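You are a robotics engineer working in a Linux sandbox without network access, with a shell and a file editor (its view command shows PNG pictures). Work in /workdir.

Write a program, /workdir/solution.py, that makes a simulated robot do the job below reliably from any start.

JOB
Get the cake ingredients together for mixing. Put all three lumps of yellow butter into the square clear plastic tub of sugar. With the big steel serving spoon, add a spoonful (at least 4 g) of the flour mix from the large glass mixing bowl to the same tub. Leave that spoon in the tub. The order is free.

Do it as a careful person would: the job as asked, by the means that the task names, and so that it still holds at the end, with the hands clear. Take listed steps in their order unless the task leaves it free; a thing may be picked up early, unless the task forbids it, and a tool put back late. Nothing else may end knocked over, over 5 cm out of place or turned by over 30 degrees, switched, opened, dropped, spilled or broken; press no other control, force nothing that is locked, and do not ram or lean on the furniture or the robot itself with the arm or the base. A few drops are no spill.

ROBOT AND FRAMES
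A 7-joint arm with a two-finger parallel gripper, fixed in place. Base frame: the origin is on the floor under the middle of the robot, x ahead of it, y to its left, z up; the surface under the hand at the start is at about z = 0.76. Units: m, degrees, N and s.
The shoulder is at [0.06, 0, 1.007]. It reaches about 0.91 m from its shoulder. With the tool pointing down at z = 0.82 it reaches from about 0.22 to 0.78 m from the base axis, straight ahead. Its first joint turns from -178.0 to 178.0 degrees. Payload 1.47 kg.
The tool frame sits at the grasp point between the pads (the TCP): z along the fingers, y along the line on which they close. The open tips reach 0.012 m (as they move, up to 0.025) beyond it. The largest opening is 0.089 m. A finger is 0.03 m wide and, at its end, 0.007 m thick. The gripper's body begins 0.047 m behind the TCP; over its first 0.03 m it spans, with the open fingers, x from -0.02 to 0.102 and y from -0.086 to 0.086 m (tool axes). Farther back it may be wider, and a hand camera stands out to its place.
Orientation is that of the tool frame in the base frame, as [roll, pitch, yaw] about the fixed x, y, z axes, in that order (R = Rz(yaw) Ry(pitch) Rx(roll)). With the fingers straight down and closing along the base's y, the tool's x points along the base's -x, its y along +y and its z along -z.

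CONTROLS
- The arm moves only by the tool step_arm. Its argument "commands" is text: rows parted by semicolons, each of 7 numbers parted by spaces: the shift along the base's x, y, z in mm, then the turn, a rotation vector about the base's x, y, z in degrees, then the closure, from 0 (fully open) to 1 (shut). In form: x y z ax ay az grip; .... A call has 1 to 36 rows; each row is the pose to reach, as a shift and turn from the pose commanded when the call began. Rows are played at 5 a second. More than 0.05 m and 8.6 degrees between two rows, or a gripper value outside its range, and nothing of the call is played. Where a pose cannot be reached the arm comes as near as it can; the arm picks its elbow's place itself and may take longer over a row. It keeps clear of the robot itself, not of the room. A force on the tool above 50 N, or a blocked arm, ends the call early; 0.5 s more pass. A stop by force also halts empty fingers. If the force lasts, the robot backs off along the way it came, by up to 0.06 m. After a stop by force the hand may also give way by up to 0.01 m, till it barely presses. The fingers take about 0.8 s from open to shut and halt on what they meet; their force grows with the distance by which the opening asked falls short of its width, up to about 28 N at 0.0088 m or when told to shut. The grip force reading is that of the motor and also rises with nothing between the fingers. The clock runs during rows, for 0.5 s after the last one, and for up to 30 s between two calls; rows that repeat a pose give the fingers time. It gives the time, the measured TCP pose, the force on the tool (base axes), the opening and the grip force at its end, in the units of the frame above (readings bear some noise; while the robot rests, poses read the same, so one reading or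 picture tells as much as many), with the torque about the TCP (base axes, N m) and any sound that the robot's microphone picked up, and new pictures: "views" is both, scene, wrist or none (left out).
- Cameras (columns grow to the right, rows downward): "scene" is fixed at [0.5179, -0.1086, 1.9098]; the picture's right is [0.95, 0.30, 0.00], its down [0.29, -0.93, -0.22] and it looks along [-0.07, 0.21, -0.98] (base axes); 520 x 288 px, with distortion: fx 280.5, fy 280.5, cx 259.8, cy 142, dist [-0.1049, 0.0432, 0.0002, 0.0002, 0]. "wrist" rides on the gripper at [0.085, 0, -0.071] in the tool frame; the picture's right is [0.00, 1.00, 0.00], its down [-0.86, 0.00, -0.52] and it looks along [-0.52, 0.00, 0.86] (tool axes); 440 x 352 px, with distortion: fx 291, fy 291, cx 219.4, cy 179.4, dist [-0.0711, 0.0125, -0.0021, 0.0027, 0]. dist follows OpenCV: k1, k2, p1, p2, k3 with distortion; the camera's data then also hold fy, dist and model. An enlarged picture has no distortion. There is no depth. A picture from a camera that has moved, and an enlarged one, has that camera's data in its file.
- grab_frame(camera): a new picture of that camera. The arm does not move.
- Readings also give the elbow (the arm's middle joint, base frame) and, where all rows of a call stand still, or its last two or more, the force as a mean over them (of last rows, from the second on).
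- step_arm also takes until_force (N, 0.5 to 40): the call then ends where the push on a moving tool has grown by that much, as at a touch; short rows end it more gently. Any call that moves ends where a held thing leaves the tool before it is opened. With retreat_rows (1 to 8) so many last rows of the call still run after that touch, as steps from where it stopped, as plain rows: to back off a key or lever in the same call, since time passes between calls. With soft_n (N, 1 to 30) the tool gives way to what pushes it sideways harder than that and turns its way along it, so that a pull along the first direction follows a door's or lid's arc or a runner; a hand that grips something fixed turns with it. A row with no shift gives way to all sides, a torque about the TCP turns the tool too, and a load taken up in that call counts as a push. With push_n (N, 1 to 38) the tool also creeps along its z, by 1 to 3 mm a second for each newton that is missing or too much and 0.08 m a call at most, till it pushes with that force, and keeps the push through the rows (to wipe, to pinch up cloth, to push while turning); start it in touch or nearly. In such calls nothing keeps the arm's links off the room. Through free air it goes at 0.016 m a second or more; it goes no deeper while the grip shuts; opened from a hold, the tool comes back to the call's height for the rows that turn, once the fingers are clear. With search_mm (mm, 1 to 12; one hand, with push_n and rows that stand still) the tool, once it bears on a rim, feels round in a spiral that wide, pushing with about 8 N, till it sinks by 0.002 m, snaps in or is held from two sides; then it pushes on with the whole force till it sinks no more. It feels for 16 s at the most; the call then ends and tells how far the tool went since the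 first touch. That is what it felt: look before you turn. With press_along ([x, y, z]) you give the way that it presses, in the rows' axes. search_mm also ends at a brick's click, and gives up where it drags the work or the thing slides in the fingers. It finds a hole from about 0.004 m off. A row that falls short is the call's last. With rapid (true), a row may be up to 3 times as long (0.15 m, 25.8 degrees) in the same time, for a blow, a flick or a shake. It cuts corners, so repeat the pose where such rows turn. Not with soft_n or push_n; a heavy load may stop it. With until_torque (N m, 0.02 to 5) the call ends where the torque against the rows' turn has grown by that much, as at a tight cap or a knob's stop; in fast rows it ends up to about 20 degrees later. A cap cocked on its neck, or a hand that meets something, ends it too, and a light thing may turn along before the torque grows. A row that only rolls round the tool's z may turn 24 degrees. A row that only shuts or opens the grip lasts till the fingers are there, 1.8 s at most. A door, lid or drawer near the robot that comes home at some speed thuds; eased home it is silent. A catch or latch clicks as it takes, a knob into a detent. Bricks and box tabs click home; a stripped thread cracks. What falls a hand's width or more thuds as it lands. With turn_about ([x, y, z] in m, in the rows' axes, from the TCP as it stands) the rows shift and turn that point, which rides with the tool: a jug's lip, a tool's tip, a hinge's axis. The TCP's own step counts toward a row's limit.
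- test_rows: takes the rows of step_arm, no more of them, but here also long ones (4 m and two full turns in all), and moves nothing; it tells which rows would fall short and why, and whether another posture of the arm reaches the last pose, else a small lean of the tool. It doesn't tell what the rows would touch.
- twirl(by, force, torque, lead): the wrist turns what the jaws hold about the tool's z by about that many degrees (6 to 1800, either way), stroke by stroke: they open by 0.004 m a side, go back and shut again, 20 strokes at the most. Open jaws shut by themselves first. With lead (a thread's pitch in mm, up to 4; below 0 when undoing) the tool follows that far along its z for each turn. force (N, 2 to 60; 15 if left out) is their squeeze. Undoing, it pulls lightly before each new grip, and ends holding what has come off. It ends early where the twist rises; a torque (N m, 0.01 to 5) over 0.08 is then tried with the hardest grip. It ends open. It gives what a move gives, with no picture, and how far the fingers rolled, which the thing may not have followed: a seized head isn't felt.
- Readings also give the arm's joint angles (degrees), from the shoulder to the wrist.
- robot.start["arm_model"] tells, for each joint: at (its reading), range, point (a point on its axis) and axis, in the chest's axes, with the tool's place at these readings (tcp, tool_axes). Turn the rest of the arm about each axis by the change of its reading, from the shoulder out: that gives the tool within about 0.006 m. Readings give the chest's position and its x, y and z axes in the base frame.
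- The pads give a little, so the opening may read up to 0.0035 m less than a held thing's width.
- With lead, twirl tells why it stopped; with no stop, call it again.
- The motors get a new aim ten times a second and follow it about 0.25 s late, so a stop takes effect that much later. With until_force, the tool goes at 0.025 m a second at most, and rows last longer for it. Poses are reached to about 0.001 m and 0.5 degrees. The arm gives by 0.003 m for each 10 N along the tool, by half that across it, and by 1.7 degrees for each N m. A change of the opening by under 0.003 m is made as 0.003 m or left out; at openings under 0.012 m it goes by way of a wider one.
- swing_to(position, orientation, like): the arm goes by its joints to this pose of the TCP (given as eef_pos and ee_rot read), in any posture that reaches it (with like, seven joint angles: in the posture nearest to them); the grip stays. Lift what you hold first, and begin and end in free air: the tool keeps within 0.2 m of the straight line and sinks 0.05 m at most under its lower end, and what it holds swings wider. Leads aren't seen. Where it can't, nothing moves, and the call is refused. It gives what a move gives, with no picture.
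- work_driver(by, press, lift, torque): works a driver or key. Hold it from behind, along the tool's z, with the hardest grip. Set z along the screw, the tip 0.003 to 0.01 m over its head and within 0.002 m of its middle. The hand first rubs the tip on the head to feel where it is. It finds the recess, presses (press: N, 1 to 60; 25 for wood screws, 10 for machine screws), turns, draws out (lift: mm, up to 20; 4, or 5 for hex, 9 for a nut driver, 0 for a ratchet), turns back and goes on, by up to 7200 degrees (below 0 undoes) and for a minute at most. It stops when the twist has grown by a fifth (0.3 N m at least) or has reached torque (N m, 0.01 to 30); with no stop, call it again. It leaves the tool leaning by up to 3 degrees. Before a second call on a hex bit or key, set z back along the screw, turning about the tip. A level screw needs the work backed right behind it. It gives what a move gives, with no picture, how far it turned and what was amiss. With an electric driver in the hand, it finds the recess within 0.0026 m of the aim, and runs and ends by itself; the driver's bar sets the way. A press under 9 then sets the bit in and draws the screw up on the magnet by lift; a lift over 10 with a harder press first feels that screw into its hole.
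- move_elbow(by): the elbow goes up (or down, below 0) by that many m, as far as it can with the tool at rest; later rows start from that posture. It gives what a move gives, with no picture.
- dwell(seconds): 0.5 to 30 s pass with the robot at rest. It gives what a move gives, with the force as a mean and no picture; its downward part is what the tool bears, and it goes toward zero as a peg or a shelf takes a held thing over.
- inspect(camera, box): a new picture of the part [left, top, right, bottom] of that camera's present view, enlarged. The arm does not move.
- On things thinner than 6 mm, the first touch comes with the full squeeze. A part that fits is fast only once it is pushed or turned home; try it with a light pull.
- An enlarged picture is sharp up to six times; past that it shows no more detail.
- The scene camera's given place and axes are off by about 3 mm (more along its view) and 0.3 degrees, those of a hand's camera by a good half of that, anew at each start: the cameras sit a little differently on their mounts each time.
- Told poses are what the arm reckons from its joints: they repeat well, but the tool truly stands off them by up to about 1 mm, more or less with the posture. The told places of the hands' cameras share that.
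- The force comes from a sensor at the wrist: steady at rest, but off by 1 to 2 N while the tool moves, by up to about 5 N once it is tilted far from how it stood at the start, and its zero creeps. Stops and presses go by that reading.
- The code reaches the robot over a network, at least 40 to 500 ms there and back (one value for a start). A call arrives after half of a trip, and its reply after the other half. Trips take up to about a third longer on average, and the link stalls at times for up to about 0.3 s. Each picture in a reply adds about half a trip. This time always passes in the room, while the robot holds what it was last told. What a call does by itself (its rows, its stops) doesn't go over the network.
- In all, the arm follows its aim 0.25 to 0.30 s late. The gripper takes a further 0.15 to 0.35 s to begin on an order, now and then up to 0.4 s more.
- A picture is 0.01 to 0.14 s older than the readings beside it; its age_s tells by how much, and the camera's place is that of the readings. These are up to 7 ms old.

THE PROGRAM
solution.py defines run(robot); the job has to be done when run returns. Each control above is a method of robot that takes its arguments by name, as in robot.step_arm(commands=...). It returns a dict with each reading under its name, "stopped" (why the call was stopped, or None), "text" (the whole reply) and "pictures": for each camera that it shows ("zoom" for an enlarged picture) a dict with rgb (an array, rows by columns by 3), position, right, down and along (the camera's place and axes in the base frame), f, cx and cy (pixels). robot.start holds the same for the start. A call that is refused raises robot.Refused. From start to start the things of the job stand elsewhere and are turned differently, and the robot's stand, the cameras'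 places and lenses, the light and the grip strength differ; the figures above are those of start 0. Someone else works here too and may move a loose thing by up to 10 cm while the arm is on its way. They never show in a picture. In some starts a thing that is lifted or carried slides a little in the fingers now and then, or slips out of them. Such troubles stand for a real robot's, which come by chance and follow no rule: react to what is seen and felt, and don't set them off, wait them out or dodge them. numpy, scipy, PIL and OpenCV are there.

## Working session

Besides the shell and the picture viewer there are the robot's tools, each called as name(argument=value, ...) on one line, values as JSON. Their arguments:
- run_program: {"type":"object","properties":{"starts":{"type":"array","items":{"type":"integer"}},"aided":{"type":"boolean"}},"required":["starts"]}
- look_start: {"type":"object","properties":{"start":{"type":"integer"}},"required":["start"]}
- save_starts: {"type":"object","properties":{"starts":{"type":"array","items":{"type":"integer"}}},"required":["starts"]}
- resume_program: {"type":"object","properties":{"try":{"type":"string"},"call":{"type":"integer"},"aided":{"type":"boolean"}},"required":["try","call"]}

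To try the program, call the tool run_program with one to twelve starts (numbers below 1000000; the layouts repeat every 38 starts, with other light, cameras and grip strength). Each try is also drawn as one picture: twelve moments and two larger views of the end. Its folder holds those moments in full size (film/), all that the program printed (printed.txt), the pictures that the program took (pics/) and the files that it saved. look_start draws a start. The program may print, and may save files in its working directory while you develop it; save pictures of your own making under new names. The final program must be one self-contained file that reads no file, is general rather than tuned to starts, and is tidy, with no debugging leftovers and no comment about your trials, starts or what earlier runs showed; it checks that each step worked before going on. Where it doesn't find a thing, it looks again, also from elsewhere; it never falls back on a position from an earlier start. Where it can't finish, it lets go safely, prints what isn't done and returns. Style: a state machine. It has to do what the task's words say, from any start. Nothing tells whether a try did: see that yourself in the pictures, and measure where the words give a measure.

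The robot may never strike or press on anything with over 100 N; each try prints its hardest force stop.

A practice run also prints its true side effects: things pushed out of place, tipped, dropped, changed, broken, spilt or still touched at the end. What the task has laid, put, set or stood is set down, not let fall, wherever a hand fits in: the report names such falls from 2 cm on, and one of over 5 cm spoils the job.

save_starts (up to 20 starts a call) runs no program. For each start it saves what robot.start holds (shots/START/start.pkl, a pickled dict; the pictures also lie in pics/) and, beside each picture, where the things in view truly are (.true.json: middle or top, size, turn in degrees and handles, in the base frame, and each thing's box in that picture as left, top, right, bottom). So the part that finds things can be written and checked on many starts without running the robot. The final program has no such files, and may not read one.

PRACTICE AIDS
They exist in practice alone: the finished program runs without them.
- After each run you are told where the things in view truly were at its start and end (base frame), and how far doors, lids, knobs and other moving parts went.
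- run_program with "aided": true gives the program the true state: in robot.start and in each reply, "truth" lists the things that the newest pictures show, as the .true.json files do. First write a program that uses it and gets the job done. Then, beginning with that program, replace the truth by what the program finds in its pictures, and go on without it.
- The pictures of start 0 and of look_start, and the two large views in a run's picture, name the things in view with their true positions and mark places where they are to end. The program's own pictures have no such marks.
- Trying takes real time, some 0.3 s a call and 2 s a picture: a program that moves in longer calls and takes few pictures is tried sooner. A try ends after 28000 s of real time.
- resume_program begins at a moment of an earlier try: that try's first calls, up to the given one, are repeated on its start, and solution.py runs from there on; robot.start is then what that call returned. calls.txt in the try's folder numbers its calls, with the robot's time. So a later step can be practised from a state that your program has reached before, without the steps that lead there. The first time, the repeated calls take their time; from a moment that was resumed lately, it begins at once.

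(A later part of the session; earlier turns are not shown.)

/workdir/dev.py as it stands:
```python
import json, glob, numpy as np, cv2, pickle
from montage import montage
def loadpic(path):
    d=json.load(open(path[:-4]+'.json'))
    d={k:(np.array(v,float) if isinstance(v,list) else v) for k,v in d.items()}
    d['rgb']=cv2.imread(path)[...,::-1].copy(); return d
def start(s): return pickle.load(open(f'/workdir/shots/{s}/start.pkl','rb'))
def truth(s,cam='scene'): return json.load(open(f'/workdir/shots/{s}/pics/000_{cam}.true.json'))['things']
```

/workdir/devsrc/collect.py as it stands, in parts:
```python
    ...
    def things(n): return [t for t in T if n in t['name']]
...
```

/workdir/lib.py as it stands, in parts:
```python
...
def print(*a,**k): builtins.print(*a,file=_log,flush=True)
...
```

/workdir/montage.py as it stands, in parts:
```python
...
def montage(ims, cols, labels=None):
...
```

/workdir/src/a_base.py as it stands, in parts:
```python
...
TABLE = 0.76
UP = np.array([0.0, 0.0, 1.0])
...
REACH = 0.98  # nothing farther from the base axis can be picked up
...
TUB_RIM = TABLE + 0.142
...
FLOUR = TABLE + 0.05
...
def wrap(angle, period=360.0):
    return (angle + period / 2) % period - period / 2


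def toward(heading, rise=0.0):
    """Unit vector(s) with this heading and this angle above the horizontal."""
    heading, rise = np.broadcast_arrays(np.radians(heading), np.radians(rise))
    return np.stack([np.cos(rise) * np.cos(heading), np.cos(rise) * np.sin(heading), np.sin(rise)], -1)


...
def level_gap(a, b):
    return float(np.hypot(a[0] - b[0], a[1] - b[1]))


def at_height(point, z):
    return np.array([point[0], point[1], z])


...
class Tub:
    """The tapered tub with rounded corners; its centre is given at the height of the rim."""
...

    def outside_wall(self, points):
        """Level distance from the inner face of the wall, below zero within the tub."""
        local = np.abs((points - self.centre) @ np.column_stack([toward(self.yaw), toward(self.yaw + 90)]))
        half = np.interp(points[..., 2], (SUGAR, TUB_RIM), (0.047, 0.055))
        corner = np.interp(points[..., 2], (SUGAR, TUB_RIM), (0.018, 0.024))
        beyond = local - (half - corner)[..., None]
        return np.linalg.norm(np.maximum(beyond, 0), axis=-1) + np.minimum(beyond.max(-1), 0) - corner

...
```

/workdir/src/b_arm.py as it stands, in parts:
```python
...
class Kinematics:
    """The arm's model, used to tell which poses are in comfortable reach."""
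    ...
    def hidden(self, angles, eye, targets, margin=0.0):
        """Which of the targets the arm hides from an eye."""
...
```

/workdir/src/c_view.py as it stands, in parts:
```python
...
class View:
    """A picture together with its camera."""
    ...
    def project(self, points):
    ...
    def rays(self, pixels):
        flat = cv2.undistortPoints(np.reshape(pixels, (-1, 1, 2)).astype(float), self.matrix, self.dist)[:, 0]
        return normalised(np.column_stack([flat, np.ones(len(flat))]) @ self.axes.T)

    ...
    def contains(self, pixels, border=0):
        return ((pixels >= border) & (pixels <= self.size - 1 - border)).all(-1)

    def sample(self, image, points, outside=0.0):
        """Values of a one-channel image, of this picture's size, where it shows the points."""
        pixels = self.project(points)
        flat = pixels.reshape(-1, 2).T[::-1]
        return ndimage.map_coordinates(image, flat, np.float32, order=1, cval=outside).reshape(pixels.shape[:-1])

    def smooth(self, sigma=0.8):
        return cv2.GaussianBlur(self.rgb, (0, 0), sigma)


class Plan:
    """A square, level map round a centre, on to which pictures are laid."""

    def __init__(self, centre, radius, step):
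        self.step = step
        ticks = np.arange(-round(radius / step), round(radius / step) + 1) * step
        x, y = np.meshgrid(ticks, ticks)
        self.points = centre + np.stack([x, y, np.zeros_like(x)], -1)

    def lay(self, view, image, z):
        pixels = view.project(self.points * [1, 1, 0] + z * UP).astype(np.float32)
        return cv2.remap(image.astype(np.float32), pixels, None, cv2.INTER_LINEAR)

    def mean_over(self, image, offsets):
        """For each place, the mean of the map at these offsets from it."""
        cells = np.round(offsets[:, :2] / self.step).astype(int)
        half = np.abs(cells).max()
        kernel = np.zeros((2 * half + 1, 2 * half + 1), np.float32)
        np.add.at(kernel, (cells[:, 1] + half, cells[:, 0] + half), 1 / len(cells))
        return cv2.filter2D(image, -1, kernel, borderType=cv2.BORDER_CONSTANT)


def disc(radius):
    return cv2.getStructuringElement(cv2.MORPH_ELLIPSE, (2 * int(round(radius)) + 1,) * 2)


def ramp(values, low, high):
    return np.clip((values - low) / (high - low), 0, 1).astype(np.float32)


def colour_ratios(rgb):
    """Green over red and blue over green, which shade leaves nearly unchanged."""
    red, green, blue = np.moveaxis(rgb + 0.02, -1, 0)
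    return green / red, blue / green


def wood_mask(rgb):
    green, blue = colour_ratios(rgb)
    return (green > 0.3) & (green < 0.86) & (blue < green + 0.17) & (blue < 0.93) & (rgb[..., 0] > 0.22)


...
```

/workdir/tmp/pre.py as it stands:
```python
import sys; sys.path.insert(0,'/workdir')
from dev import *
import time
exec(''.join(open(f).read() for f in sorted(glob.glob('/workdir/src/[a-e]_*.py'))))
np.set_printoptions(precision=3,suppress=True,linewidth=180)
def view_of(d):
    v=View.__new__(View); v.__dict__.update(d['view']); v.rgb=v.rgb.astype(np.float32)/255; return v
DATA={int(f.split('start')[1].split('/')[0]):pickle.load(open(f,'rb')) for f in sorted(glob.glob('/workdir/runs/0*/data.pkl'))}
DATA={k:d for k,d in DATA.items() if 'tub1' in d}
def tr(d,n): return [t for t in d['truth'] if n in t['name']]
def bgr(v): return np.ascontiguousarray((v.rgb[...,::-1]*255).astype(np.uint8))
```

View /workdir/tmp/a.png

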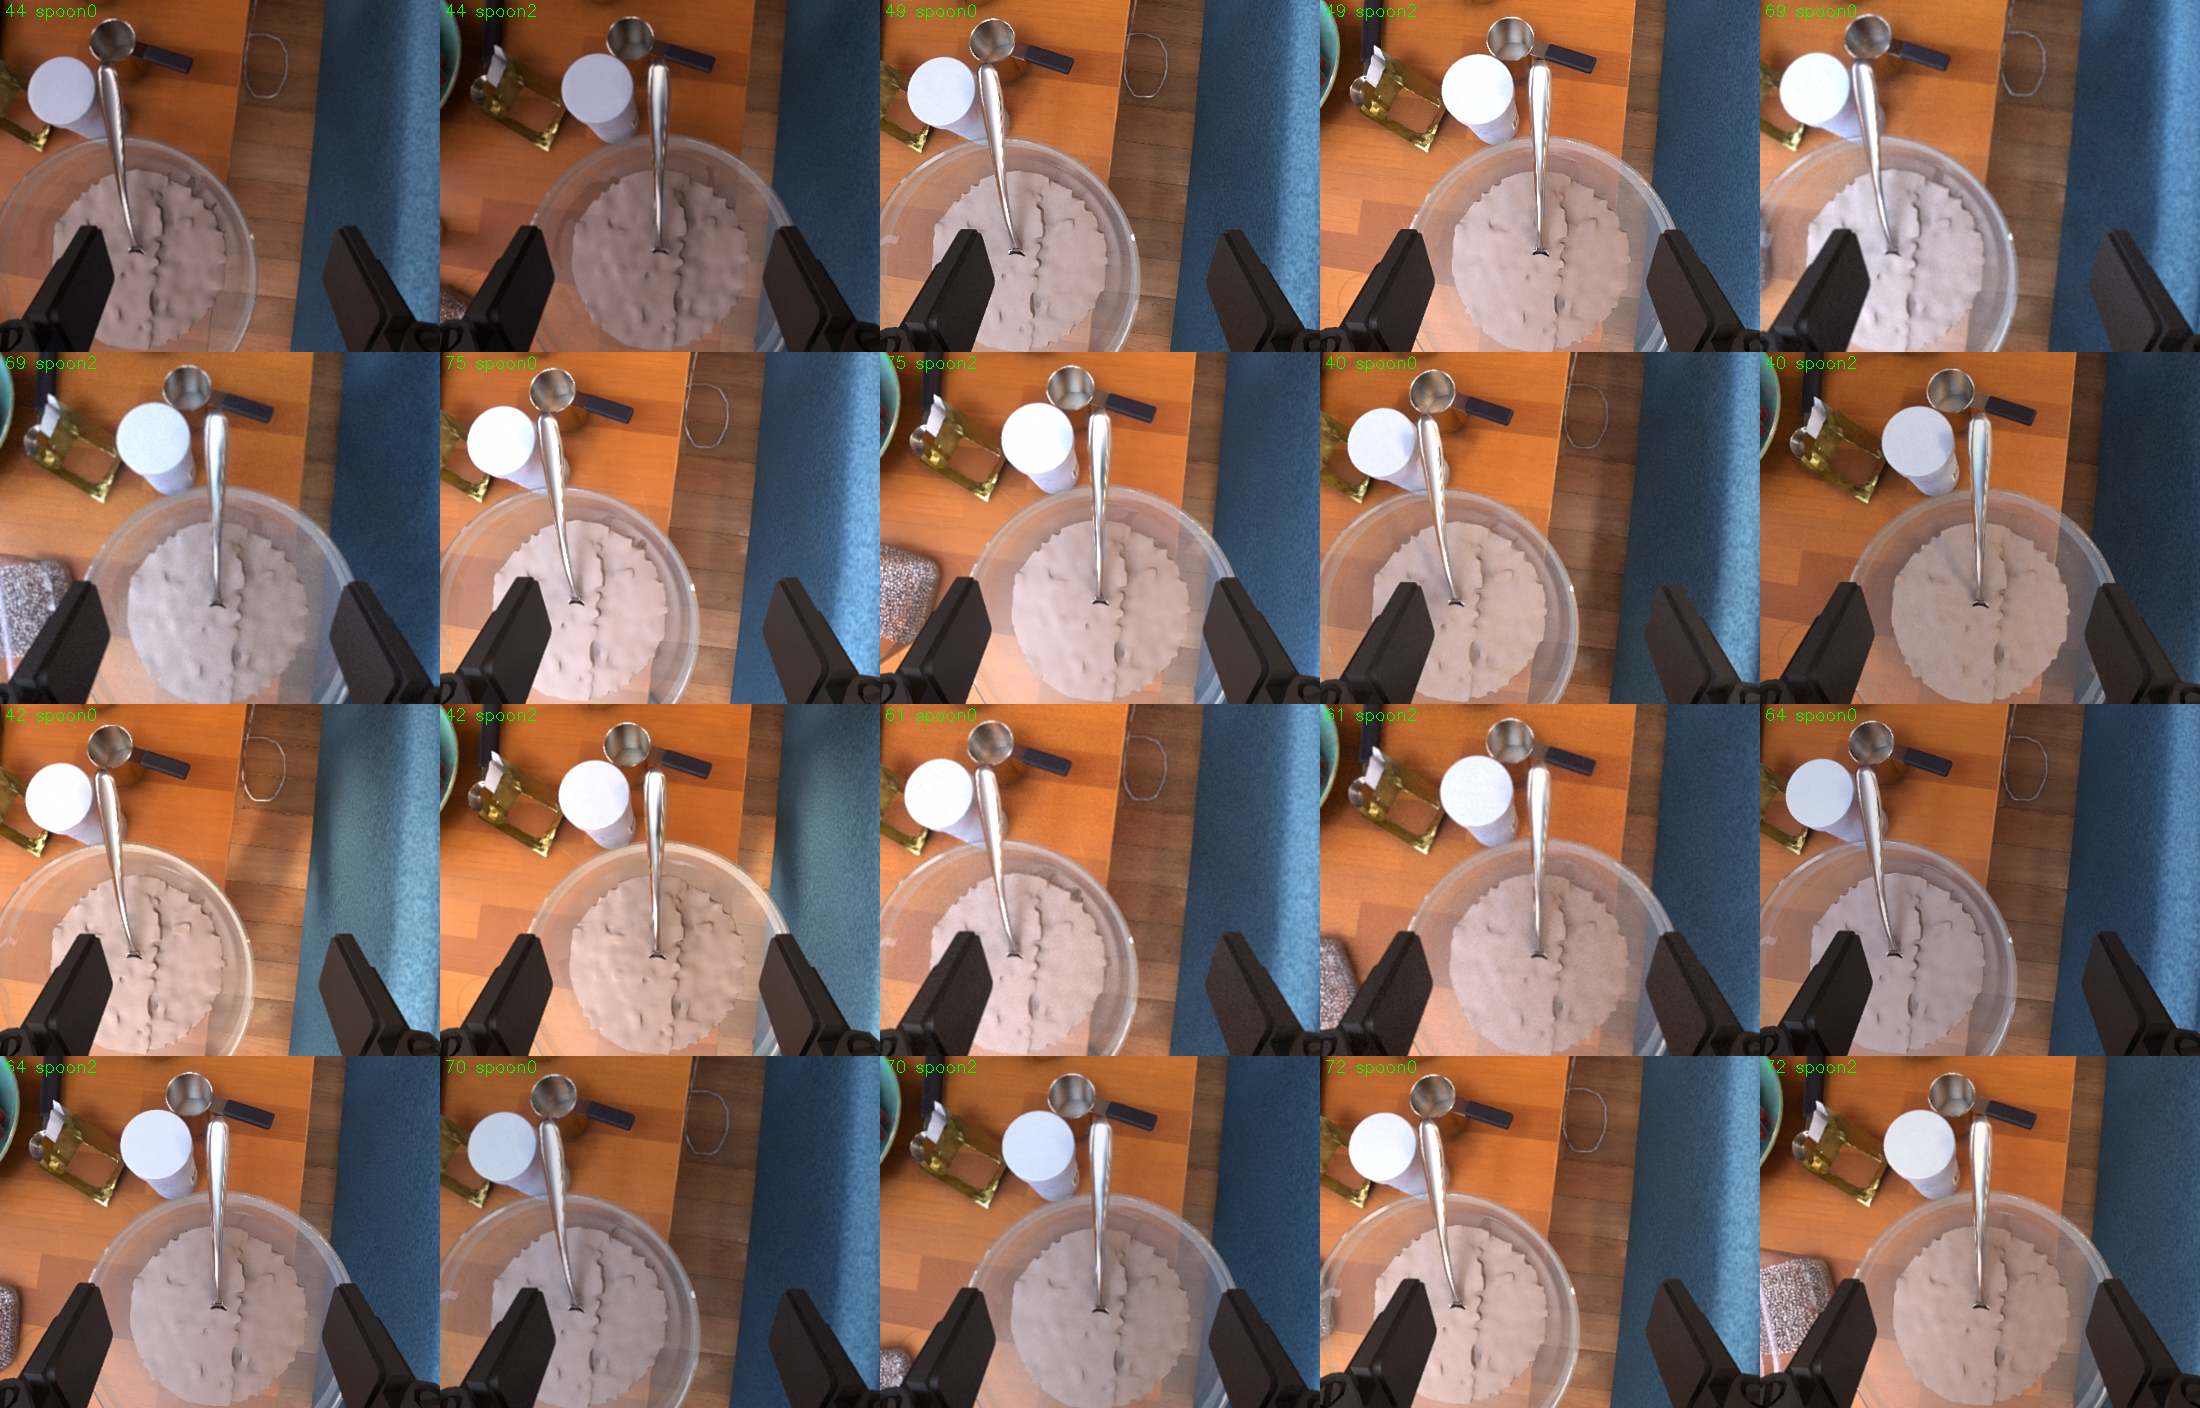

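```bash
cd /workdir && python3 - <<'E'
exec(open('/workdir/tmp/pre.py').read())
ims=[];L=[]
for k in ('ztub','tub0','tub1'):
  for s,d in list(DATA.items()):
    im=bgr(view_of(d[k])); 
    if k=='ztub': im=im[:,80:440]
    ims.append(cv2.resize(im,None,fx=.8,fy=.8,interpolation=cv2.INTER_AREA)); L.append(f'{s} {k}')
cv2.imwrite('/workdir/tmp/a.png',montage(ims,6,L))
E
```

```text
(no output)
```

View /workdir/tmp/a.png

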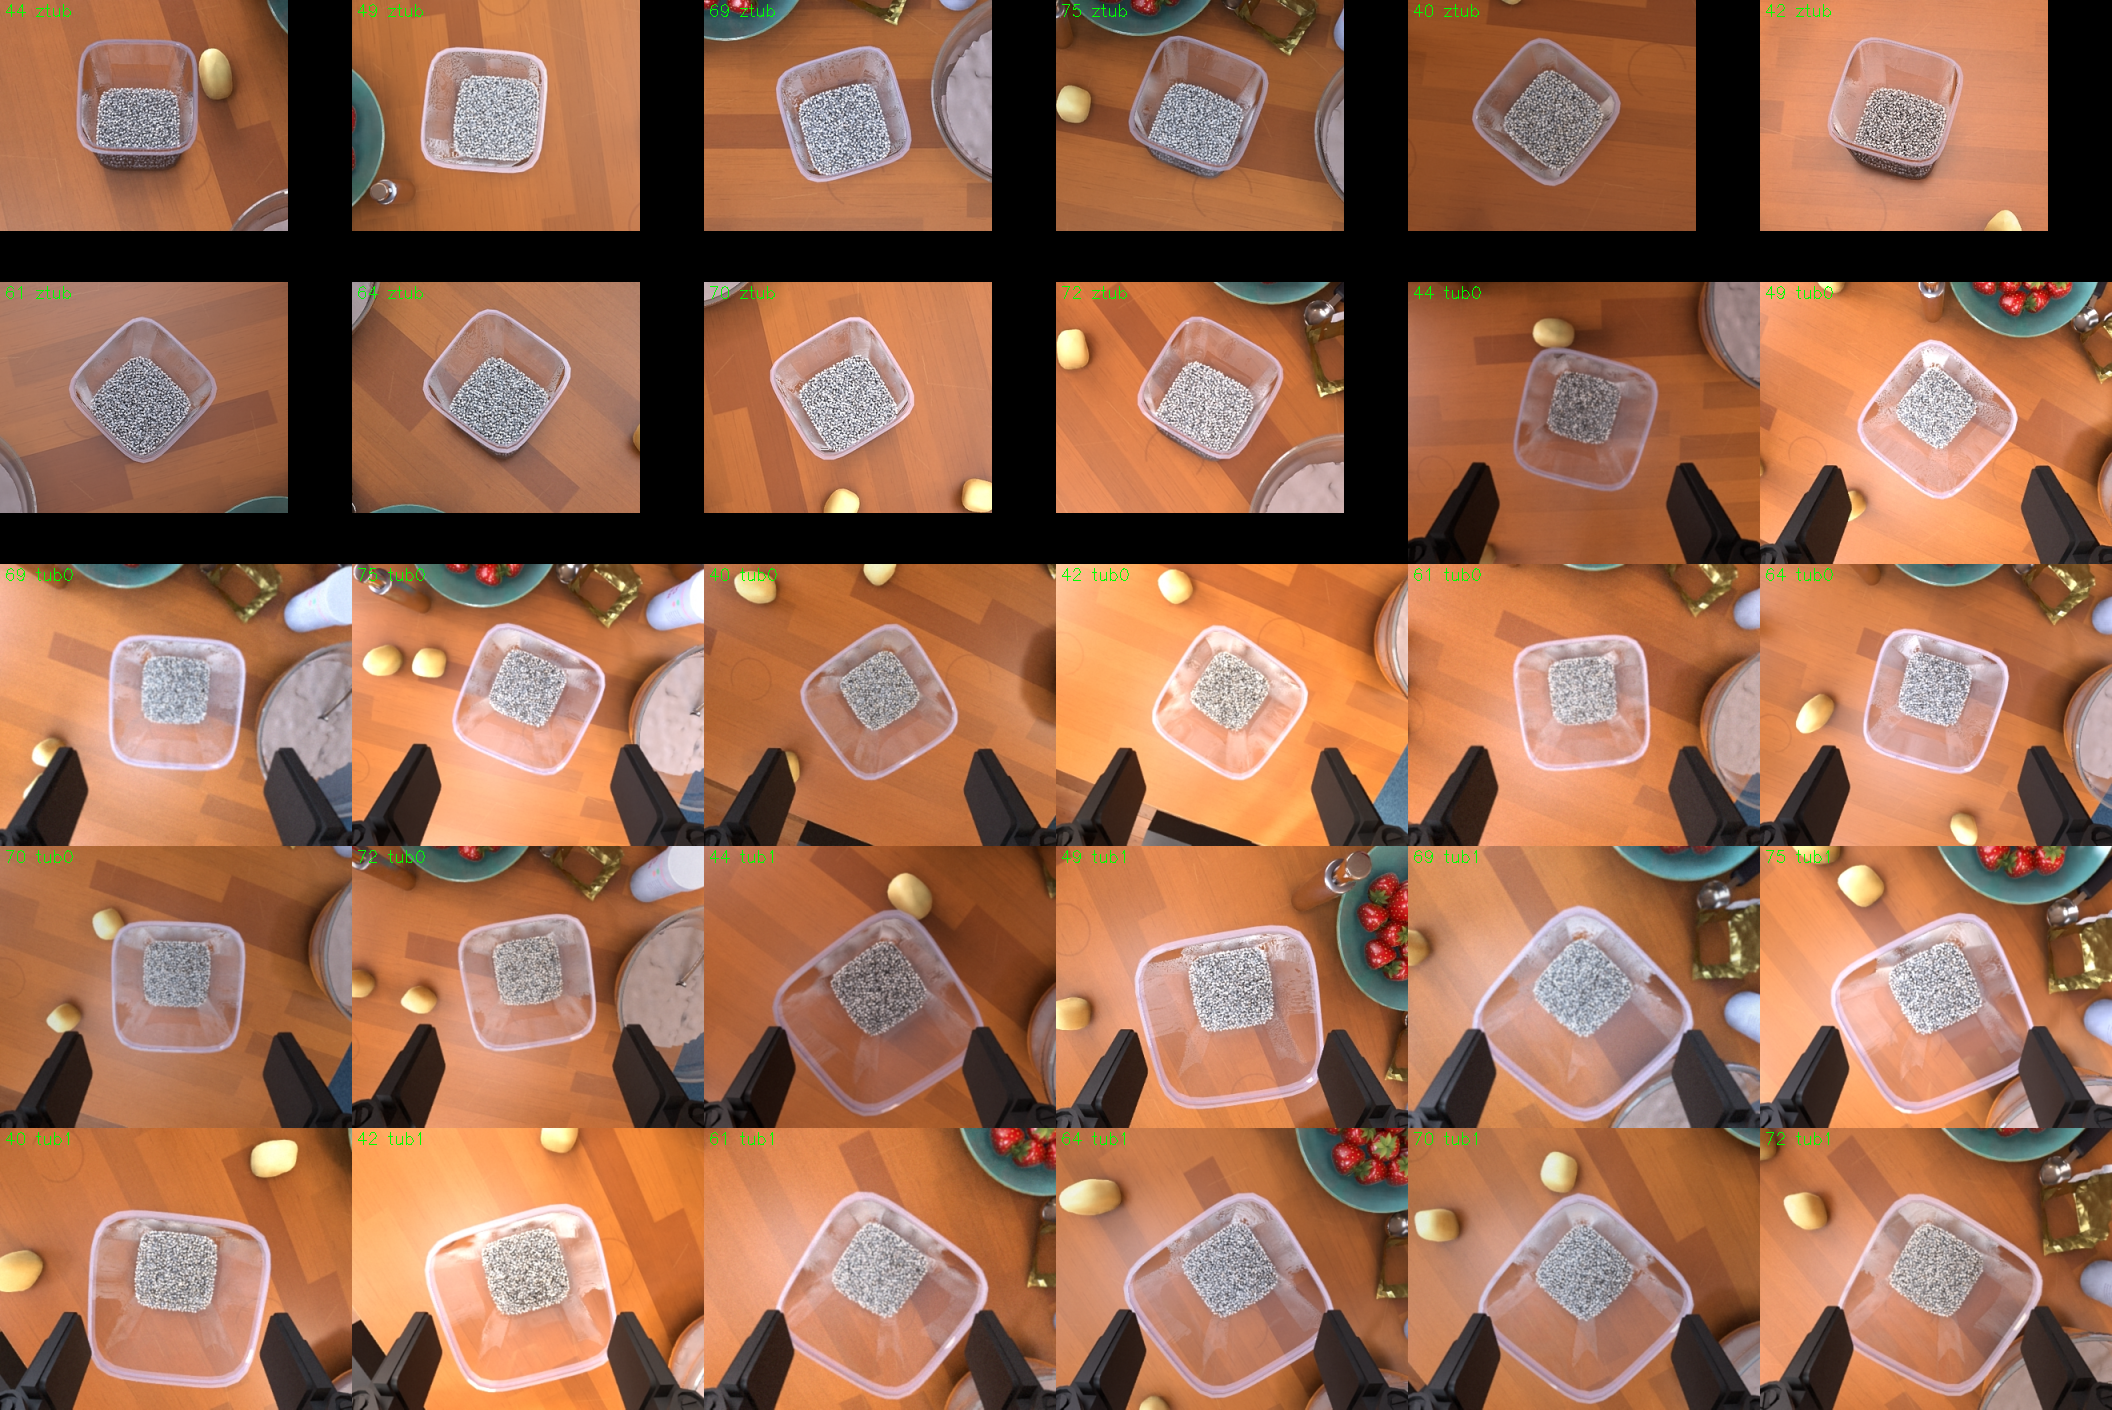

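```bash
cd /workdir && python3 - <<'E'
p='src/c_view.py'; s=open(p).read()
a=s.index('class Plan:')
s=s[:a]+'''class Plan:
    """A square, level map round a centre, on to which pictures are laid."""

    def __init__(self, centre, radius, step):
        self.step = step
        ticks = np.arange(-round(radius / step), round(radius / step) + 1) * step
        x, y = np.meshgrid(ticks, ticks)
        self.points = at_height(centre, 0) + np.stack([x, y, np.zeros_like(x)], -1)

    def lay(self, view, image, z):
        pixels = view.project(self.points + z * UP).astype(np.float32)
        return cv2.remap(image.astype(np.float32), pixels, None, cv2.INTER_LINEAR)

    def mean_over(self, image, offsets):
        """For each place, the mean of the map at these offsets from it."""
        cells = np.round(offsets[:, :2] / self.step).astype(int)
        half = np.abs(cells).max()
        kernel = np.zeros((2 * half + 1, 2 * half + 1), np.float32)
        np.add.at(kernel, (cells[:, 1] + half, cells[:, 0] + half), 1 / len(cells))
        return cv2.filter2D(image.astype(np.float32), -1, kernel, borderType=cv2.BORDER_CONSTANT)

    def peaks(self, score, spacing, least):
        """Row and column of the local maxima within reach, the highest first."""
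        top = (score == ndimage.maximum_filter(score, int(2 * spacing / self.step))) & (score > least)
        top &= np.linalg.norm(self.points, axis=-1) < REACH
        return sorted(map(tuple, np.argwhere(top)), key=lambda cell: -score[cell])


def disc(radius):
    return cv2.getStructuringElement(cv2.MORPH_ELLIPSE, (2 * int(round(radius)) + 1,) * 2)


def rings(*radii):
    return np.vstack([radius * toward(np.arange(0, 360, 6)) for radius in radii])


def ramp(values, low, high):
    return np.clip((values - low) / (high - low), 0, 1).astype(np.float32)


def climb(score, first, steps):
    """The values near the first ones that give the highest score, and that score."""
    simplex = np.vstack([np.zeros(len(first)), np.eye(len(first))])
    fit = minimize(lambda x: -score(first + x * steps), simplex[0], method="Nelder-Mead",
                   options={"initial_simplex": simplex, "xatol": 0.05, "fatol": 0.002})
    return first + fit.x * steps, -fit.fun


def hue(rgb):
    """From 0 for red to 1 for yellow; neither shade nor sheen changes it."""
    red, green, blue = np.moveaxis(rgb, -1, 0)
    return (green - blue) / np.maximum(red - blue, 0.02)


def wood_mask(rgb):
    red, blue, tone = rgb[..., 0], rgb[..., 2], hue(rgb)
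    return (red - blue > 0.13 * red + 0.02) & (tone > 0.1) & (tone < 0.62) & (red > 0.2)


def yellowness(rgb):
    """How much yellower than the wood a pixel is: about 0.12 for butter, also where it is overexposed."""
    red, green, blue = np.moveaxis(rgb, -1, 0)
    wood = wood_mask(rgb) & (red < 0.98)
    table = np.median(hue(rgb)[wood]) if wood.mean() > 0.02 else 0.36
    pale = ((red > 0.92 * green) & (red > blue)) * ramp(blue / (green + 0.01), 0.3, 0.45)
    blown = ramp(np.minimum(red, green), 0.93, 0.98) * ramp(green - blue, 0.0, 0.04)
    return np.maximum(pale * (green - blue - table * (red - blue)) / (red + 0.1), 0.13 * blown).astype(np.float32)


def greyness(rgb):
    """Near 1 for flour, sugar and steel; near 0 for wood and for dark or coloured things."""
    spread = (rgb.max(-1) - rgb.min(-1)) / (rgb.max(-1) + 0.02)
    return ramp(spread, 0.45, 0.25) * ramp(rgb.max(-1), 0.2, 0.3)


'''
open(p,'w').write(s)
E
cat > src/d_find.py <<'E'
def likely_places(view, free):
    """Places in the scene picture that look like lumps, like the tub and like the bowl, the likeliest first."""
    plan = Plan(np.zeros(2), REACH + 0.1, 0.005)
    free = plan.lay(view, free, TABLE + 0.04) > 0.5

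    def ranked(score, z, spacing, least):
        return [at_height(plan.points[cell], z) for cell in plan.peaks(score * free, spacing, least)]

    rgb = plan.lay(view, view.rgb, TABLE + 0.026)
    yellow, around = yellowness(rgb), rings(0.04, 0.048)
    wood = wood_mask(rgb) & (yellow < 0.06)
    wood_around = plan.mean_over(wood, around)
    core = cv2.blur(cv2.erode(rgb[..., 1], disc(1)), (3, 3))
    brighter = core * wood_around / (plan.mean_over(rgb[..., 1] * wood, around) + 0.01)
    lump = cv2.GaussianBlur(yellow, (0, 0), 1.4) - np.maximum(plan.mean_over(yellow, around), 0)
    lump *= ramp(wood_around, 0.2, 0.8) * ramp(brighter, 1.0, 1.5)

    rgb = plan.lay(view, view.rgb, TABLE + 0.07)
    cool = ramp(rgb[..., 2] / (rgb[..., 0] + 0.02), 0.3, 0.9) * ramp(rgb[..., 2] / (rgb[..., 0] + 0.02), 1.4, 1.2)
    around = rings(0.1, 0.11)
    tub = plan.mean_over(cool, rings(0.015, 0.03, 0.045)) - plan.mean_over(cool, around)
    tub *= plan.mean_over(wood_mask(rgb), around) * plan.mean_over(greyness(rgb), rings(0.015, 0.03, 0.045))

    rgb = plan.lay(view, view.rgb, FLOUR)
    flour = greyness(rgb) * (rgb[..., 0] > 0.93 * rgb.max(-1))
    bowl = plan.mean_over(flour, rings(0.02, 0.04, 0.06, 0.075)) ** 2 - plan.mean_over(flour, rings(0.125, 0.14))
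    return ranked(lump, TABLE + 0.024, 0.022, 0.03), ranked(tub, TUB_RIM, 0.07, 0.03), ranked(bowl, FLOUR, 0.1, 0.3)


def find_tub(view, near, radius):
    """The tub within the radius of a place, found by its pale rim, and the share of the rim that shows."""
    rgb = view.smooth(0.0012 * view.f / (view.eye[2] - TUB_RIM))
    cool = np.clip(np.log((rgb[..., 2] + 0.03) / (rgb[..., 1] + 0.03)), -0.6, 0.25)
    blue = np.log(rgb[..., 2] + 0.1)
    z = TUB_RIM - 0.004

    def share(values):
        on, out, within = (np.array([*values[:2], z]) + Tub.outline(values[2], half) for half in (0.059, 0.0645, 0.052))
        seen = view.contains(view.project(out)) & (view.sample(rgb[..., 0], out) > 0.2)
        steps = [view.sample(image, on) - view.sample(image, other) for image, other in
                 ((cool, out), (blue, out), (cool, within))]
        return np.mean(seen * np.tanh(np.minimum(steps[0] / 0.2, steps[1] / 0.15)) * (0.7 + 0.3 * np.tanh(steps[2] / 0.1)))

    plan = Plan(near, radius + 0.09, 0.002)
    laid, yaws = plan.lay(view, cool, z), np.arange(0, 90, 6)
    scores = np.array([plan.mean_over(laid, Tub.outline(yaw, 0.059)) - 0.7 * plan.mean_over(laid, Tub.outline(yaw, 0.066))
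                       - 0.3 * plan.mean_over(laid, Tub.outline(yaw, 0.051)) for yaw in yaws])
    within = np.linalg.norm((plan.points - near)[..., :2], axis=-1) < radius
    starts = [np.array([*plan.points[cell][:2], yaws[scores[(..., *cell)].argmax()]])
              for cell in plan.peaks(scores.max(0) * within, 0.01, 0.0)[:12]]
    if not starts:
        return None, 0.0
    values, score = climb(share, max(starts, key=share), np.array([0.002, 0.002, 3]))
    return Tub(at_height(values, TUB_RIM), wrap(values[2], 90)), score


E
python3 - <<'E'
p='/workdir/src/a_base.py'; s=open(p).read()
s=s.replace('''    def outside_wall(self, points):''','''    @staticmethod
    def outline(yaw, half):
        """Points round a square with the rim's rounded corners, from its middle."""
        angles = np.radians(np.arange(2.5, 360, 5))
        power = 4.4
        radii = half / (np.abs(np.cos(angles)) ** power + np.abs(np.sin(angles)) ** power) ** (1 / power)
        return radii[:, None] * toward(yaw + np.degrees(angles))

    def outside_wall(self, points):''')
open(p,'w').write(s)
E
cat > tmp/t4.py <<'E'
exec(open('/workdir/tmp/pre.py').read())
def freemask(K,angles,v):
    px=np.stack(np.meshgrid(np.arange(0,v.size[0],4),np.arange(0,v.size[1],4)),-1)
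    h=K.hidden(angles,v.eye,v.eye+v.rays(px)).reshape(px.shape[:2])
    return cv2.resize((~h).astype(np.float32),tuple(v.size))
t0=time.time()
for s in range(40):
    d=start(s); v=View(d['pictures']['scene']); K=Kinematics(d); T=truth(s)
    L,U,B=likely_places(v,freemask(K,np.array(d['joint angles']),v))
    def rank(C,n,tol): 
        out=[]
        for t in T:
            if n in t['name']:
                g=[level_gap(c,t['centre']) for c in C]; k=int(np.argmin(g)) if g else -1
                out.append((k,round(g[k],3)) if g and g[k]<tol else 'MISS')
        return out,len(C)
    print(s,rank(L,'butter',.025),rank(U,'tub',.05),rank(B,'glass mixing',.04))
print(time.time()-t0)
for s,d in DATA.items():
    t=tr(d,'plastic tub')[0]; c=np.array(t['centre']); o=[]
    for k in ('ztub','tub0','tub1'):
        t0=time.time(); tub,sc=find_tub(view_of(d[k]),c+[.03,-.02,0],0.13)
        o.append(f'{k} {(1000*(tub.centre-c)[:2]).round(1)} {wrap(tub.yaw-t["yaw"],90):.1f} sc {sc:.2f}')
    tub,sc=find_tub(view_of(d['zbowl']),np.array(tr(d,'glass mixing')[0]['centre']),0.13)
    print(s,' | '.join(o),'false %.2f'%sc,'%.2fs'%(time.time()-t0))
E
python3 tmp/t4.py
```

```text
0 ([(1, 0.004), (0, 0.003), (2, 0.009)], 4) ([(0, 0.015)], 15) ([(0, 0.006)], 2)
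1 ([(0, 0.006), (1, 0.001), (2, 0.01)], 4) ([(0, 0.011)], 16) ([(0, 0.013)], 2)
2 ([(1, 0.012), (0, 0.011), (2, 0.012)], 3) ([(0, 0.006)], 15) ([(0, 0.009)], 3)
3 ([(2, 0.002), (0, 0.004), (1, 0.004)], 5) ([(0, 0.015)], 11) ([(0, 0.009)], 2)
4 ([(1, 0.008), (0, 0.005), (2, 0.004)], 5) ([(0, 0.004)], 18) ([(0, 0.016)], 2)
5 ([(1, 0.011), (0, 0.004), (2, 0.007)], 4) ([(0, 0.02)], 16) ([(0, 0.009)], 3)
6 ([(1, 0.005), (0, 0.011), (2, 0.003)], 4) ([(0, 0.009)], 18) ([(0, 0.007)], 5)
7 ([(0, 0.01), (1, 0.01), (2, 0.012)], 5) ([(1, 0.005)], 15) ([(0, 0.03)], 4)
8 ([(1, 0.009), (0, 0.006), (2, 0.007)], 5) ([(0, 0.005)], 13) ([(0, 0.018)], 3)
9 ([(1, 0.004), (0, 0.007), (2, 0.009)], 3) ([(0, 0.014)], 18) ([(1, 0.017)], 5)
10 ([(1, 0.011), (2, 0.015), (0, 0.011)], 4) ([(0, 0.004)], 17) ([(0, 0.034)], 2)
11 ([(1, 0.002), (0, 0.005), (2, 0.007)], 4) ([(0, 0.004)], 20) ([(0, 0.018)], 3)
12 ([(0, 0.005), (2, 0.006), (1, 0.004)], 5) ([(0, 0.013)], 19) ([(0, 0.009)], 4)
13 ([(0, 0.006), (2, 0.002), (1, 0.001)], 5) ([(0, 0.016)], 11) ([(0, 0.013)], 2)
14 ([(1, 0.005), (0, 0.004), (2, 0.005)], 3) ([(0, 0.005)], 16) ([(0, 0.003)], 2)
15 ([(1, 0.002), (0, 0.004), (2, 0.004)], 4) ([(0, 0.011)], 23) ([(0, 0.009)], 2)
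16 ([(2, 0.009), (0, 0.009), (1, 0.009)], 6) ([(0, 0.009)], 19) ([(0, 0.012)], 4)
17 ([(1, 0.01), (0, 0.007), (2, 0.006)], 3) ([(0, 0.005)], 12) ([(0, 0.017)], 2)
18 ([(0, 0.003), (2, 0.009), (1, 0.004)], 3) ([(0, 0.012)], 24) ([(0, 0.008)], 3)
19 ([(1, 0.016), (2, 0.018), (0, 0.01)], 3) ([(0, 0.005)], 18) ([(0, 0.014)], 3)
20 ([(0, 0.008), (1, 0.007), (2, 0.005)], 3) ([(0, 0.006)], 16) ([(0, 0.006)], 2)
21 ([(0, 0.005), (2, 0.004), (1, 0.006)], 3) ([(0, 0.007)], 10) ([(0, 0.014)], 2)
22 ([(0, 0.005), (1, 0.009), (2, 0.012)], 4) ([(0, 0.014)], 17) ([(0, 0.014)], 4)
23 ([(2, 0.002), (1, 0.006), (0, 0.002)], 3) ([(0, 0.003)], 12) ([(0, 0.018)], 4)
24 ([(1, 0.012), (2, 0.009), (0, 0.01)], 3) ([(0, 0.023)], 15) ([(0, 0.019)], 3)
25 ([(2, 0.011), (1, 0.01), (0, 0.012)], 4) ([(0, 0.007)], 17) ([(0, 0.016)], 2)
26 ([(0, 0.01), (1, 0.012), (2, 0.007)], 3) ([(0, 0.007)], 11) ([(0, 0.013)], 2)
27 ([(0, 0.004), (2, 0.005), (1, 0.006)], 3) ([(0, 0.015)], 12) ([(0, 0.014)], 4)
28 ([(2, 0.007), (0, 0.004), (1, 0.004)], 6) ([(0, 0.004)], 10) ([(0, 0.009)], 2)
29 ([(0, 0.008), (1, 0.01), (2, 0.012)], 4) ([(0, 0.004)], 12) ([(0, 0.011)], 2)
30 ([(1, 0.006), (2, 0.006), (0, 0.005)], 3) ([(0, 0.006)], 13) ([(0, 0.016)], 1)
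31 ([(2, 0.017), (1, 0.01), (0, 0.01)], 4) ([(0, 0.007)], 18) ([(0, 0.024)], 3)
32 ([(1, 0.009), (2, 0.011), (0, 0.011)], 5) ([(0, 0.015)], 16) ([(0, 0.016)], 3)
33 ([(1, 0.007), (0, 0.005), (2, 0.016)], 4) ([(0, 0.013)], 19) ([(0, 0.017)], 4)
34 ([(2, 0.007), (1, 0.003), (0, 0.006)], 6) ([(0, 0.006)], 14) ([(0, 0.008)], 4)
35 ([(0, 0.004), (1, 0.005), (2, 0.007)], 7) ([(0, 0.02)], 24) ([(1, 0.034)], 5)
36 ([(1, 0.002), (2, 0.005), (0, 0.005)], 4) ([(0, 0.012)], 16) ([(0, 0.01)], 3)
37 ([(0, 0.012), (2, 0.008), (1, 0.011)], 3) ([(0, 0.004)], 14) ([(0, 0.013)], 3)
38 ([(1, 0.012), (0, 0.007), (2, 0.013)], 3) ([(0, 0.005)], 15) ([(0, 0.021)], 3)
39 ([(1, 0.002), (0, 0.001), (2, 0.01)], 3) ([(0, 0.017)], 10) ([(0, 0.008)], 3)
38.652549028396606
44 ztub [-2.3  6.7] -2.6 sc 0.37 | tub0 [0.  0.7] -0.7 sc 0.73 | tub1 [-0.5  0.8] -0.6 sc 0.67 false 0.16 1.80s
49 ztub [ 8.4 -4.3] 2.0 sc 0.30 | tub0 [ 0.3 -0.9] 0.5 sc 0.48 | tub1 [ 0.2 -0.5] -1.0 sc 0.40 false 0.15 1.81s
69 ztub [-6.   1.7] -1.1 sc 0.41 | tub0 [128.9 -75.7] -25.1 sc 0.14 | tub1 [  11.8 -151.9] 43.5 sc 0.14 false 0.16 1.90s
75 ztub [ 1.4 -1.4] 1.5 sc 0.42 | tub0 [ 0.5 -1.4] -0.5 sc 0.49 | tub1 [ 1.5 -0.4] -0.7 sc 0.43 false 0.16 1.78s
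40 ztub [-1.9  2.8] -0.6 sc 0.37 | tub0 [-0.5 -0.4] -0.1 sc 0.60 | tub1 [-0.3 -0.4] -0.4 sc 0.53 false 0.15 1.79s
42 ztub [-0.1 -6.5] -0.6 sc 0.39 | tub0 [-1.7  1.5] -0.3 sc 0.80 | tub1 [-2.3  0.2] -0.5 sc 0.76 false 0.10 1.78s
61 ztub [ 17.4 -33.5] 7.8 sc 0.16 | tub0 [-0.5  0.5] -0.0 sc 0.30 | tub1 [ 1.4 -3.1] 2.0 sc 0.30 false 0.12 1.81s
64 ztub [-7.3 -4.1] -0.3 sc 0.32 | tub0 [0.9 2.4] -0.2 sc 0.66 | tub1 [-0.2  2.3] -0.0 sc 0.66 false 0.18 1.78s
70 ztub [ 2.6 -6.9] 1.1 sc 0.40 | tub0 [-1.2 -1.2] -0.2 sc 0.33 | tub1 [ 1.1 -3.2] 2.6 sc 0.24 false 0.16 1.81s
72 ztub [ 8.3 -3.8] -1.3 sc 0.47 | tub0 [ 0.9 -0.8] 0.2 sc 0.74 | tub1 [0.6 0.9] 0.1 sc 0.68 false 0.15 1.80s
```

```bash
cd /workdir && cat > tmp/t5.py <<'E'
exec(open('/workdir/tmp/pre.py').read())
H=np.arange(0.048,0.0701,0.002); print('      ',H)
for s in (69,61,70,42,44):
  d=DATA[s]; t=tr(d,'plastic tub')[0]; c=at_height(t['centre'],TUB_RIM-0.004)
  v=view_of(d['tub0'])
  for k in range(3): print(s,'rgb'[k],np.array([np.median(v.sample(v.rgb[...,k],c+Tub.outline(t['yaw'],h))) for h in H]))
ims=[]
for s in (69,61,70,42,44):
  d=DATA[s]; t=tr(d,'plastic tub')[0]; c=at_height(t['centre'],TUB_RIM-0.004)
  for k in ('tub1',):
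    v=view_of(d[k]); pl=Plan(c,0.085,0.0004); im=(pl.lay(v,v.rgb,c[2])[...,::-1]*255).astype(np.uint8).copy()
    for h in (0.059,):
        for p in Tub.outline(t['yaw'],h): cv2.circle(im,tuple(((p[:2]+0.085)/0.0004).round().astype(int).tolist()),1,(0,0,0),-1)
    ims.append(im)
cv2.imwrite('/workdir/tmp/a.png',montage(ims,5))
E
python3 tmp/t5.py
```

```text
       [0.048 0.05  0.052 0.054 0.056 0.058 0.06  0.062 0.064 0.066 0.068 0.07 ]
69 r [0.831 0.841 0.837 0.828 0.815 0.819 0.838 0.886 0.905 0.842 0.842 0.843]
69 g [0.661 0.663 0.657 0.668 0.671 0.713 0.768 0.813 0.85  0.657 0.55  0.544]
69 b [0.645 0.633 0.663 0.674 0.682 0.753 0.85  0.934 0.957 0.655 0.38  0.359]
61 r [0.855 0.841 0.847 0.843 0.838 0.854 0.898 0.969 0.93  0.849 0.854 0.871]
61 g [0.625 0.631 0.648 0.653 0.653 0.689 0.755 0.852 0.744 0.508 0.517 0.533]
61 b [0.579 0.581 0.59  0.605 0.611 0.659 0.8   0.913 0.739 0.356 0.328 0.329]
70 r [0.658 0.66  0.659 0.661 0.664 0.664 0.697 0.73  0.732 0.683 0.677 0.681]
70 g [0.501 0.514 0.523 0.53  0.529 0.539 0.615 0.667 0.621 0.462 0.431 0.429]
70 b [0.489 0.499 0.513 0.516 0.514 0.543 0.684 0.744 0.64  0.329 0.277 0.272]
42 r [0.993 0.992 0.992 0.996 0.99  0.983 1.    0.984 0.989 0.993 0.998 0.998]
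42 g [0.742 0.754 0.756 0.748 0.736 0.82  0.889 0.858 0.703 0.661 0.657 0.657]
42 b [0.645 0.648 0.647 0.645 0.636 0.799 0.892 0.893 0.526 0.404 0.401 0.4  ]
44 r [0.576 0.579 0.58  0.579 0.576 0.602 0.599 0.647 0.621 0.625 0.629 0.627]
44 g [0.398 0.394 0.402 0.401 0.396 0.447 0.477 0.526 0.409 0.359 0.36  0.358]
44 b [0.353 0.36  0.358 0.36  0.358 0.437 0.506 0.565 0.344 0.233 0.228 0.225]
```

View /workdir/tmp/a.png

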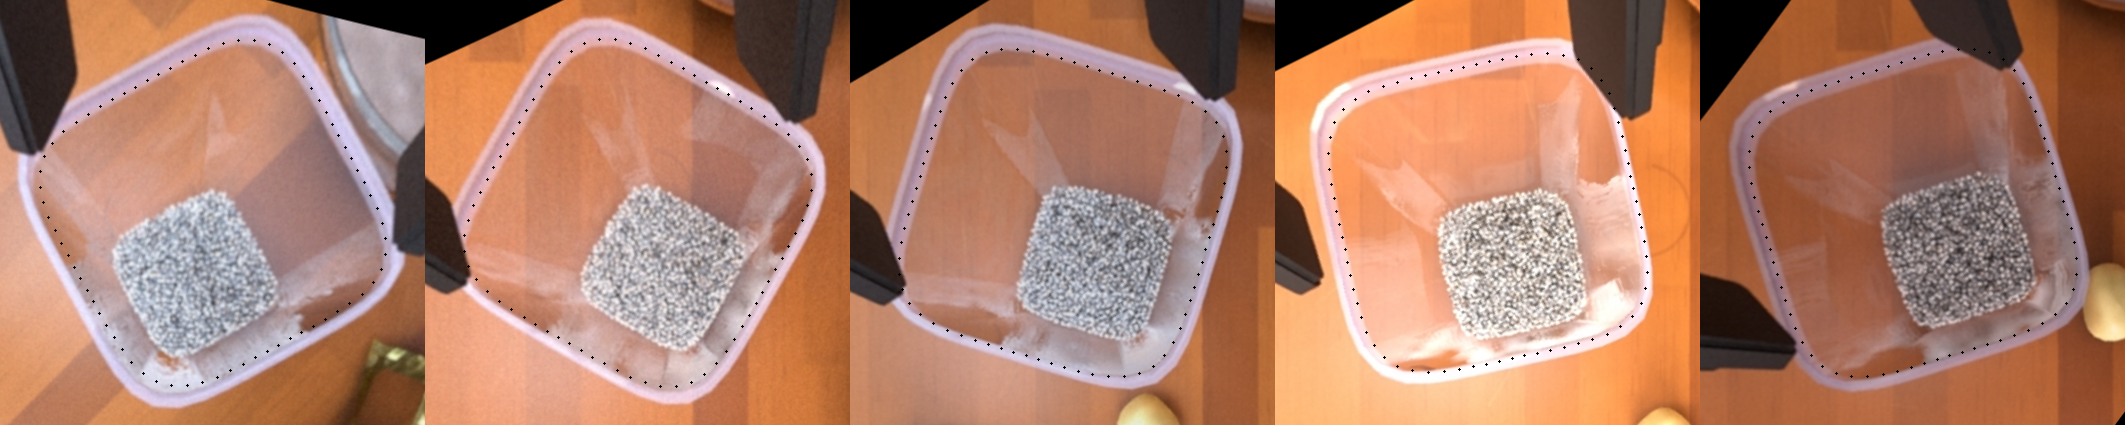

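```bash
cd /workdir && cat > tmp/t5.py <<'E'
exec(open('/workdir/tmp/pre.py').read())
def outline(yaw,half,power):
    a=np.radians(np.arange(2.5,360,5)); r=half/(np.abs(np.cos(a))**power+np.abs(np.sin(a))**power)**(1/power)
    return r[:,None]*toward(yaw+np.degrees(a))
for s,d in DATA.items():
  t=tr(d,'plastic tub')[0]; o=[]
  for k in ('ztub','tub0','tub1'):
    v=view_of(d[k]); blue=np.log(v.smooth(0.8)[...,2]+.1)
    def sc(x):
        c=np.array([x[0],x[1],TUB_RIM]); return np.mean(np.tanh((v.sample(blue,c+outline(x[2],x[3]-.0012,x[4]))-v.sample(blue,c+outline(x[2],x[3]+.0012,x[4])))/0.4))
    best=max((climb(sc,np.array([t['centre'][0]+dx,t['centre'][1]+dy,t['yaw'],h,4.4]),np.array([.002,.002,2,.002,.5])) for h in (.061,.064) for dx in ((-.005,0,.005) if k=='ztub' else (0,)) for dy in ((-.005,0,.005) if k=='ztub' else (0,))),key=lambda r:r[1])
    x=best[0]; o.append(f'{k} {(1000*(x[:2]-t["centre"][:2])).round(1)} h {1000*x[3]:.1f} p {x[4]:.1f} sc {best[1]:.2f} f {v.f:.0f}')
  print(s,t['size'],' | '.join(o))
E
python3 tmp/t5.py
```

```text
44 [0.121, 0.121, 0.142] ztub [-5.2  1.6] h 64.6 p 4.6 sc 0.89 f 1256 | tub0 [0.7 0.7] h 62.4 p 4.7 sc 0.88 f 291 | tub1 [0.2 0.9] h 62.6 p 4.5 sc 0.84 f 291
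49 [0.121, 0.121, 0.142] ztub [ 3.8 -2.1] h 64.5 p 4.8 sc 0.96 f 1196 | tub0 [ 0.9 -0.3] h 62.9 p 4.7 sc 0.88 f 291 | tub1 [ 0.7 -0.4] h 63.0 p 4.7 sc 0.86 f 291
69 [0.121, 0.121, 0.142] ztub [-7.5 -1.6] h 64.0 p 4.8 sc 0.95 f 1232 | tub0 [0.  1.7] h 64.0 p 4.7 sc 0.84 f 291 | tub1 [-0.9  1. ] h 64.4 p 4.7 sc 0.83 f 291
75 [0.121, 0.121, 0.142] ztub [1.5 4.1] h 64.3 p 4.8 sc 0.93 f 1248 | tub0 [ 0.5 -1.8] h 62.8 p 4.7 sc 0.87 f 291 | tub1 [ 0.9 -0.6] h 62.9 p 4.6 sc 0.83 f 291
40 [0.121, 0.121, 0.142] ztub [-2.6  1.9] h 64.3 p 4.8 sc 0.96 f 1158 | tub0 [ 0.2 -0. ] h 62.7 p 4.8 sc 0.95 f 291 | tub1 [-0.2 -0.3] h 62.6 p 4.8 sc 0.92 f 291
42 [0.121, 0.121, 0.142] ztub [ 6.  -4.3] h 64.1 p 4.7 sc 0.75 f 1263 | tub0 [-0.9  1.5] h 62.1 p 4.7 sc 0.88 f 291 | tub1 [-1.5  0.7] h 61.8 p 4.8 sc 0.83 f 291
61 [0.121, 0.121, 0.142] ztub [ 1.4 -3.5] h 64.0 p 4.8 sc 0.86 f 1161 | tub0 [0.5 0.5] h 63.1 p 4.8 sc 0.86 f 291 | tub1 [0.1 0.5] h 63.4 p 4.5 sc 0.84 f 291
64 [0.121, 0.121, 0.142] ztub [-2.5  0.6] h 64.4 p 4.8 sc 0.93 f 1169 | tub0 [1.4 2.4] h 62.4 p 4.7 sc 0.88 f 291 | tub1 [0.4 2.3] h 62.2 p 4.5 sc 0.84 f 291
70 [0.121, 0.121, 0.142] ztub [ 2.  -2.3] h 64.2 p 4.8 sc 0.94 f 1244 | tub0 [ 0. -1.] h 63.2 p 4.7 sc 0.87 f 291 | tub1 [ 0.7 -1.3] h 63.3 p 4.7 sc 0.83 f 291
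72 [0.121, 0.121, 0.142] ztub [ 3.9 -6.8] h 64.1 p 4.7 sc 0.94 f 1182 | tub0 [ 1.8 -1. ] h 62.1 p 4.7 sc 0.89 f 291 | tub1 [1.3 1. ] h 61.8 p 4.5 sc 0.84 f 291
```

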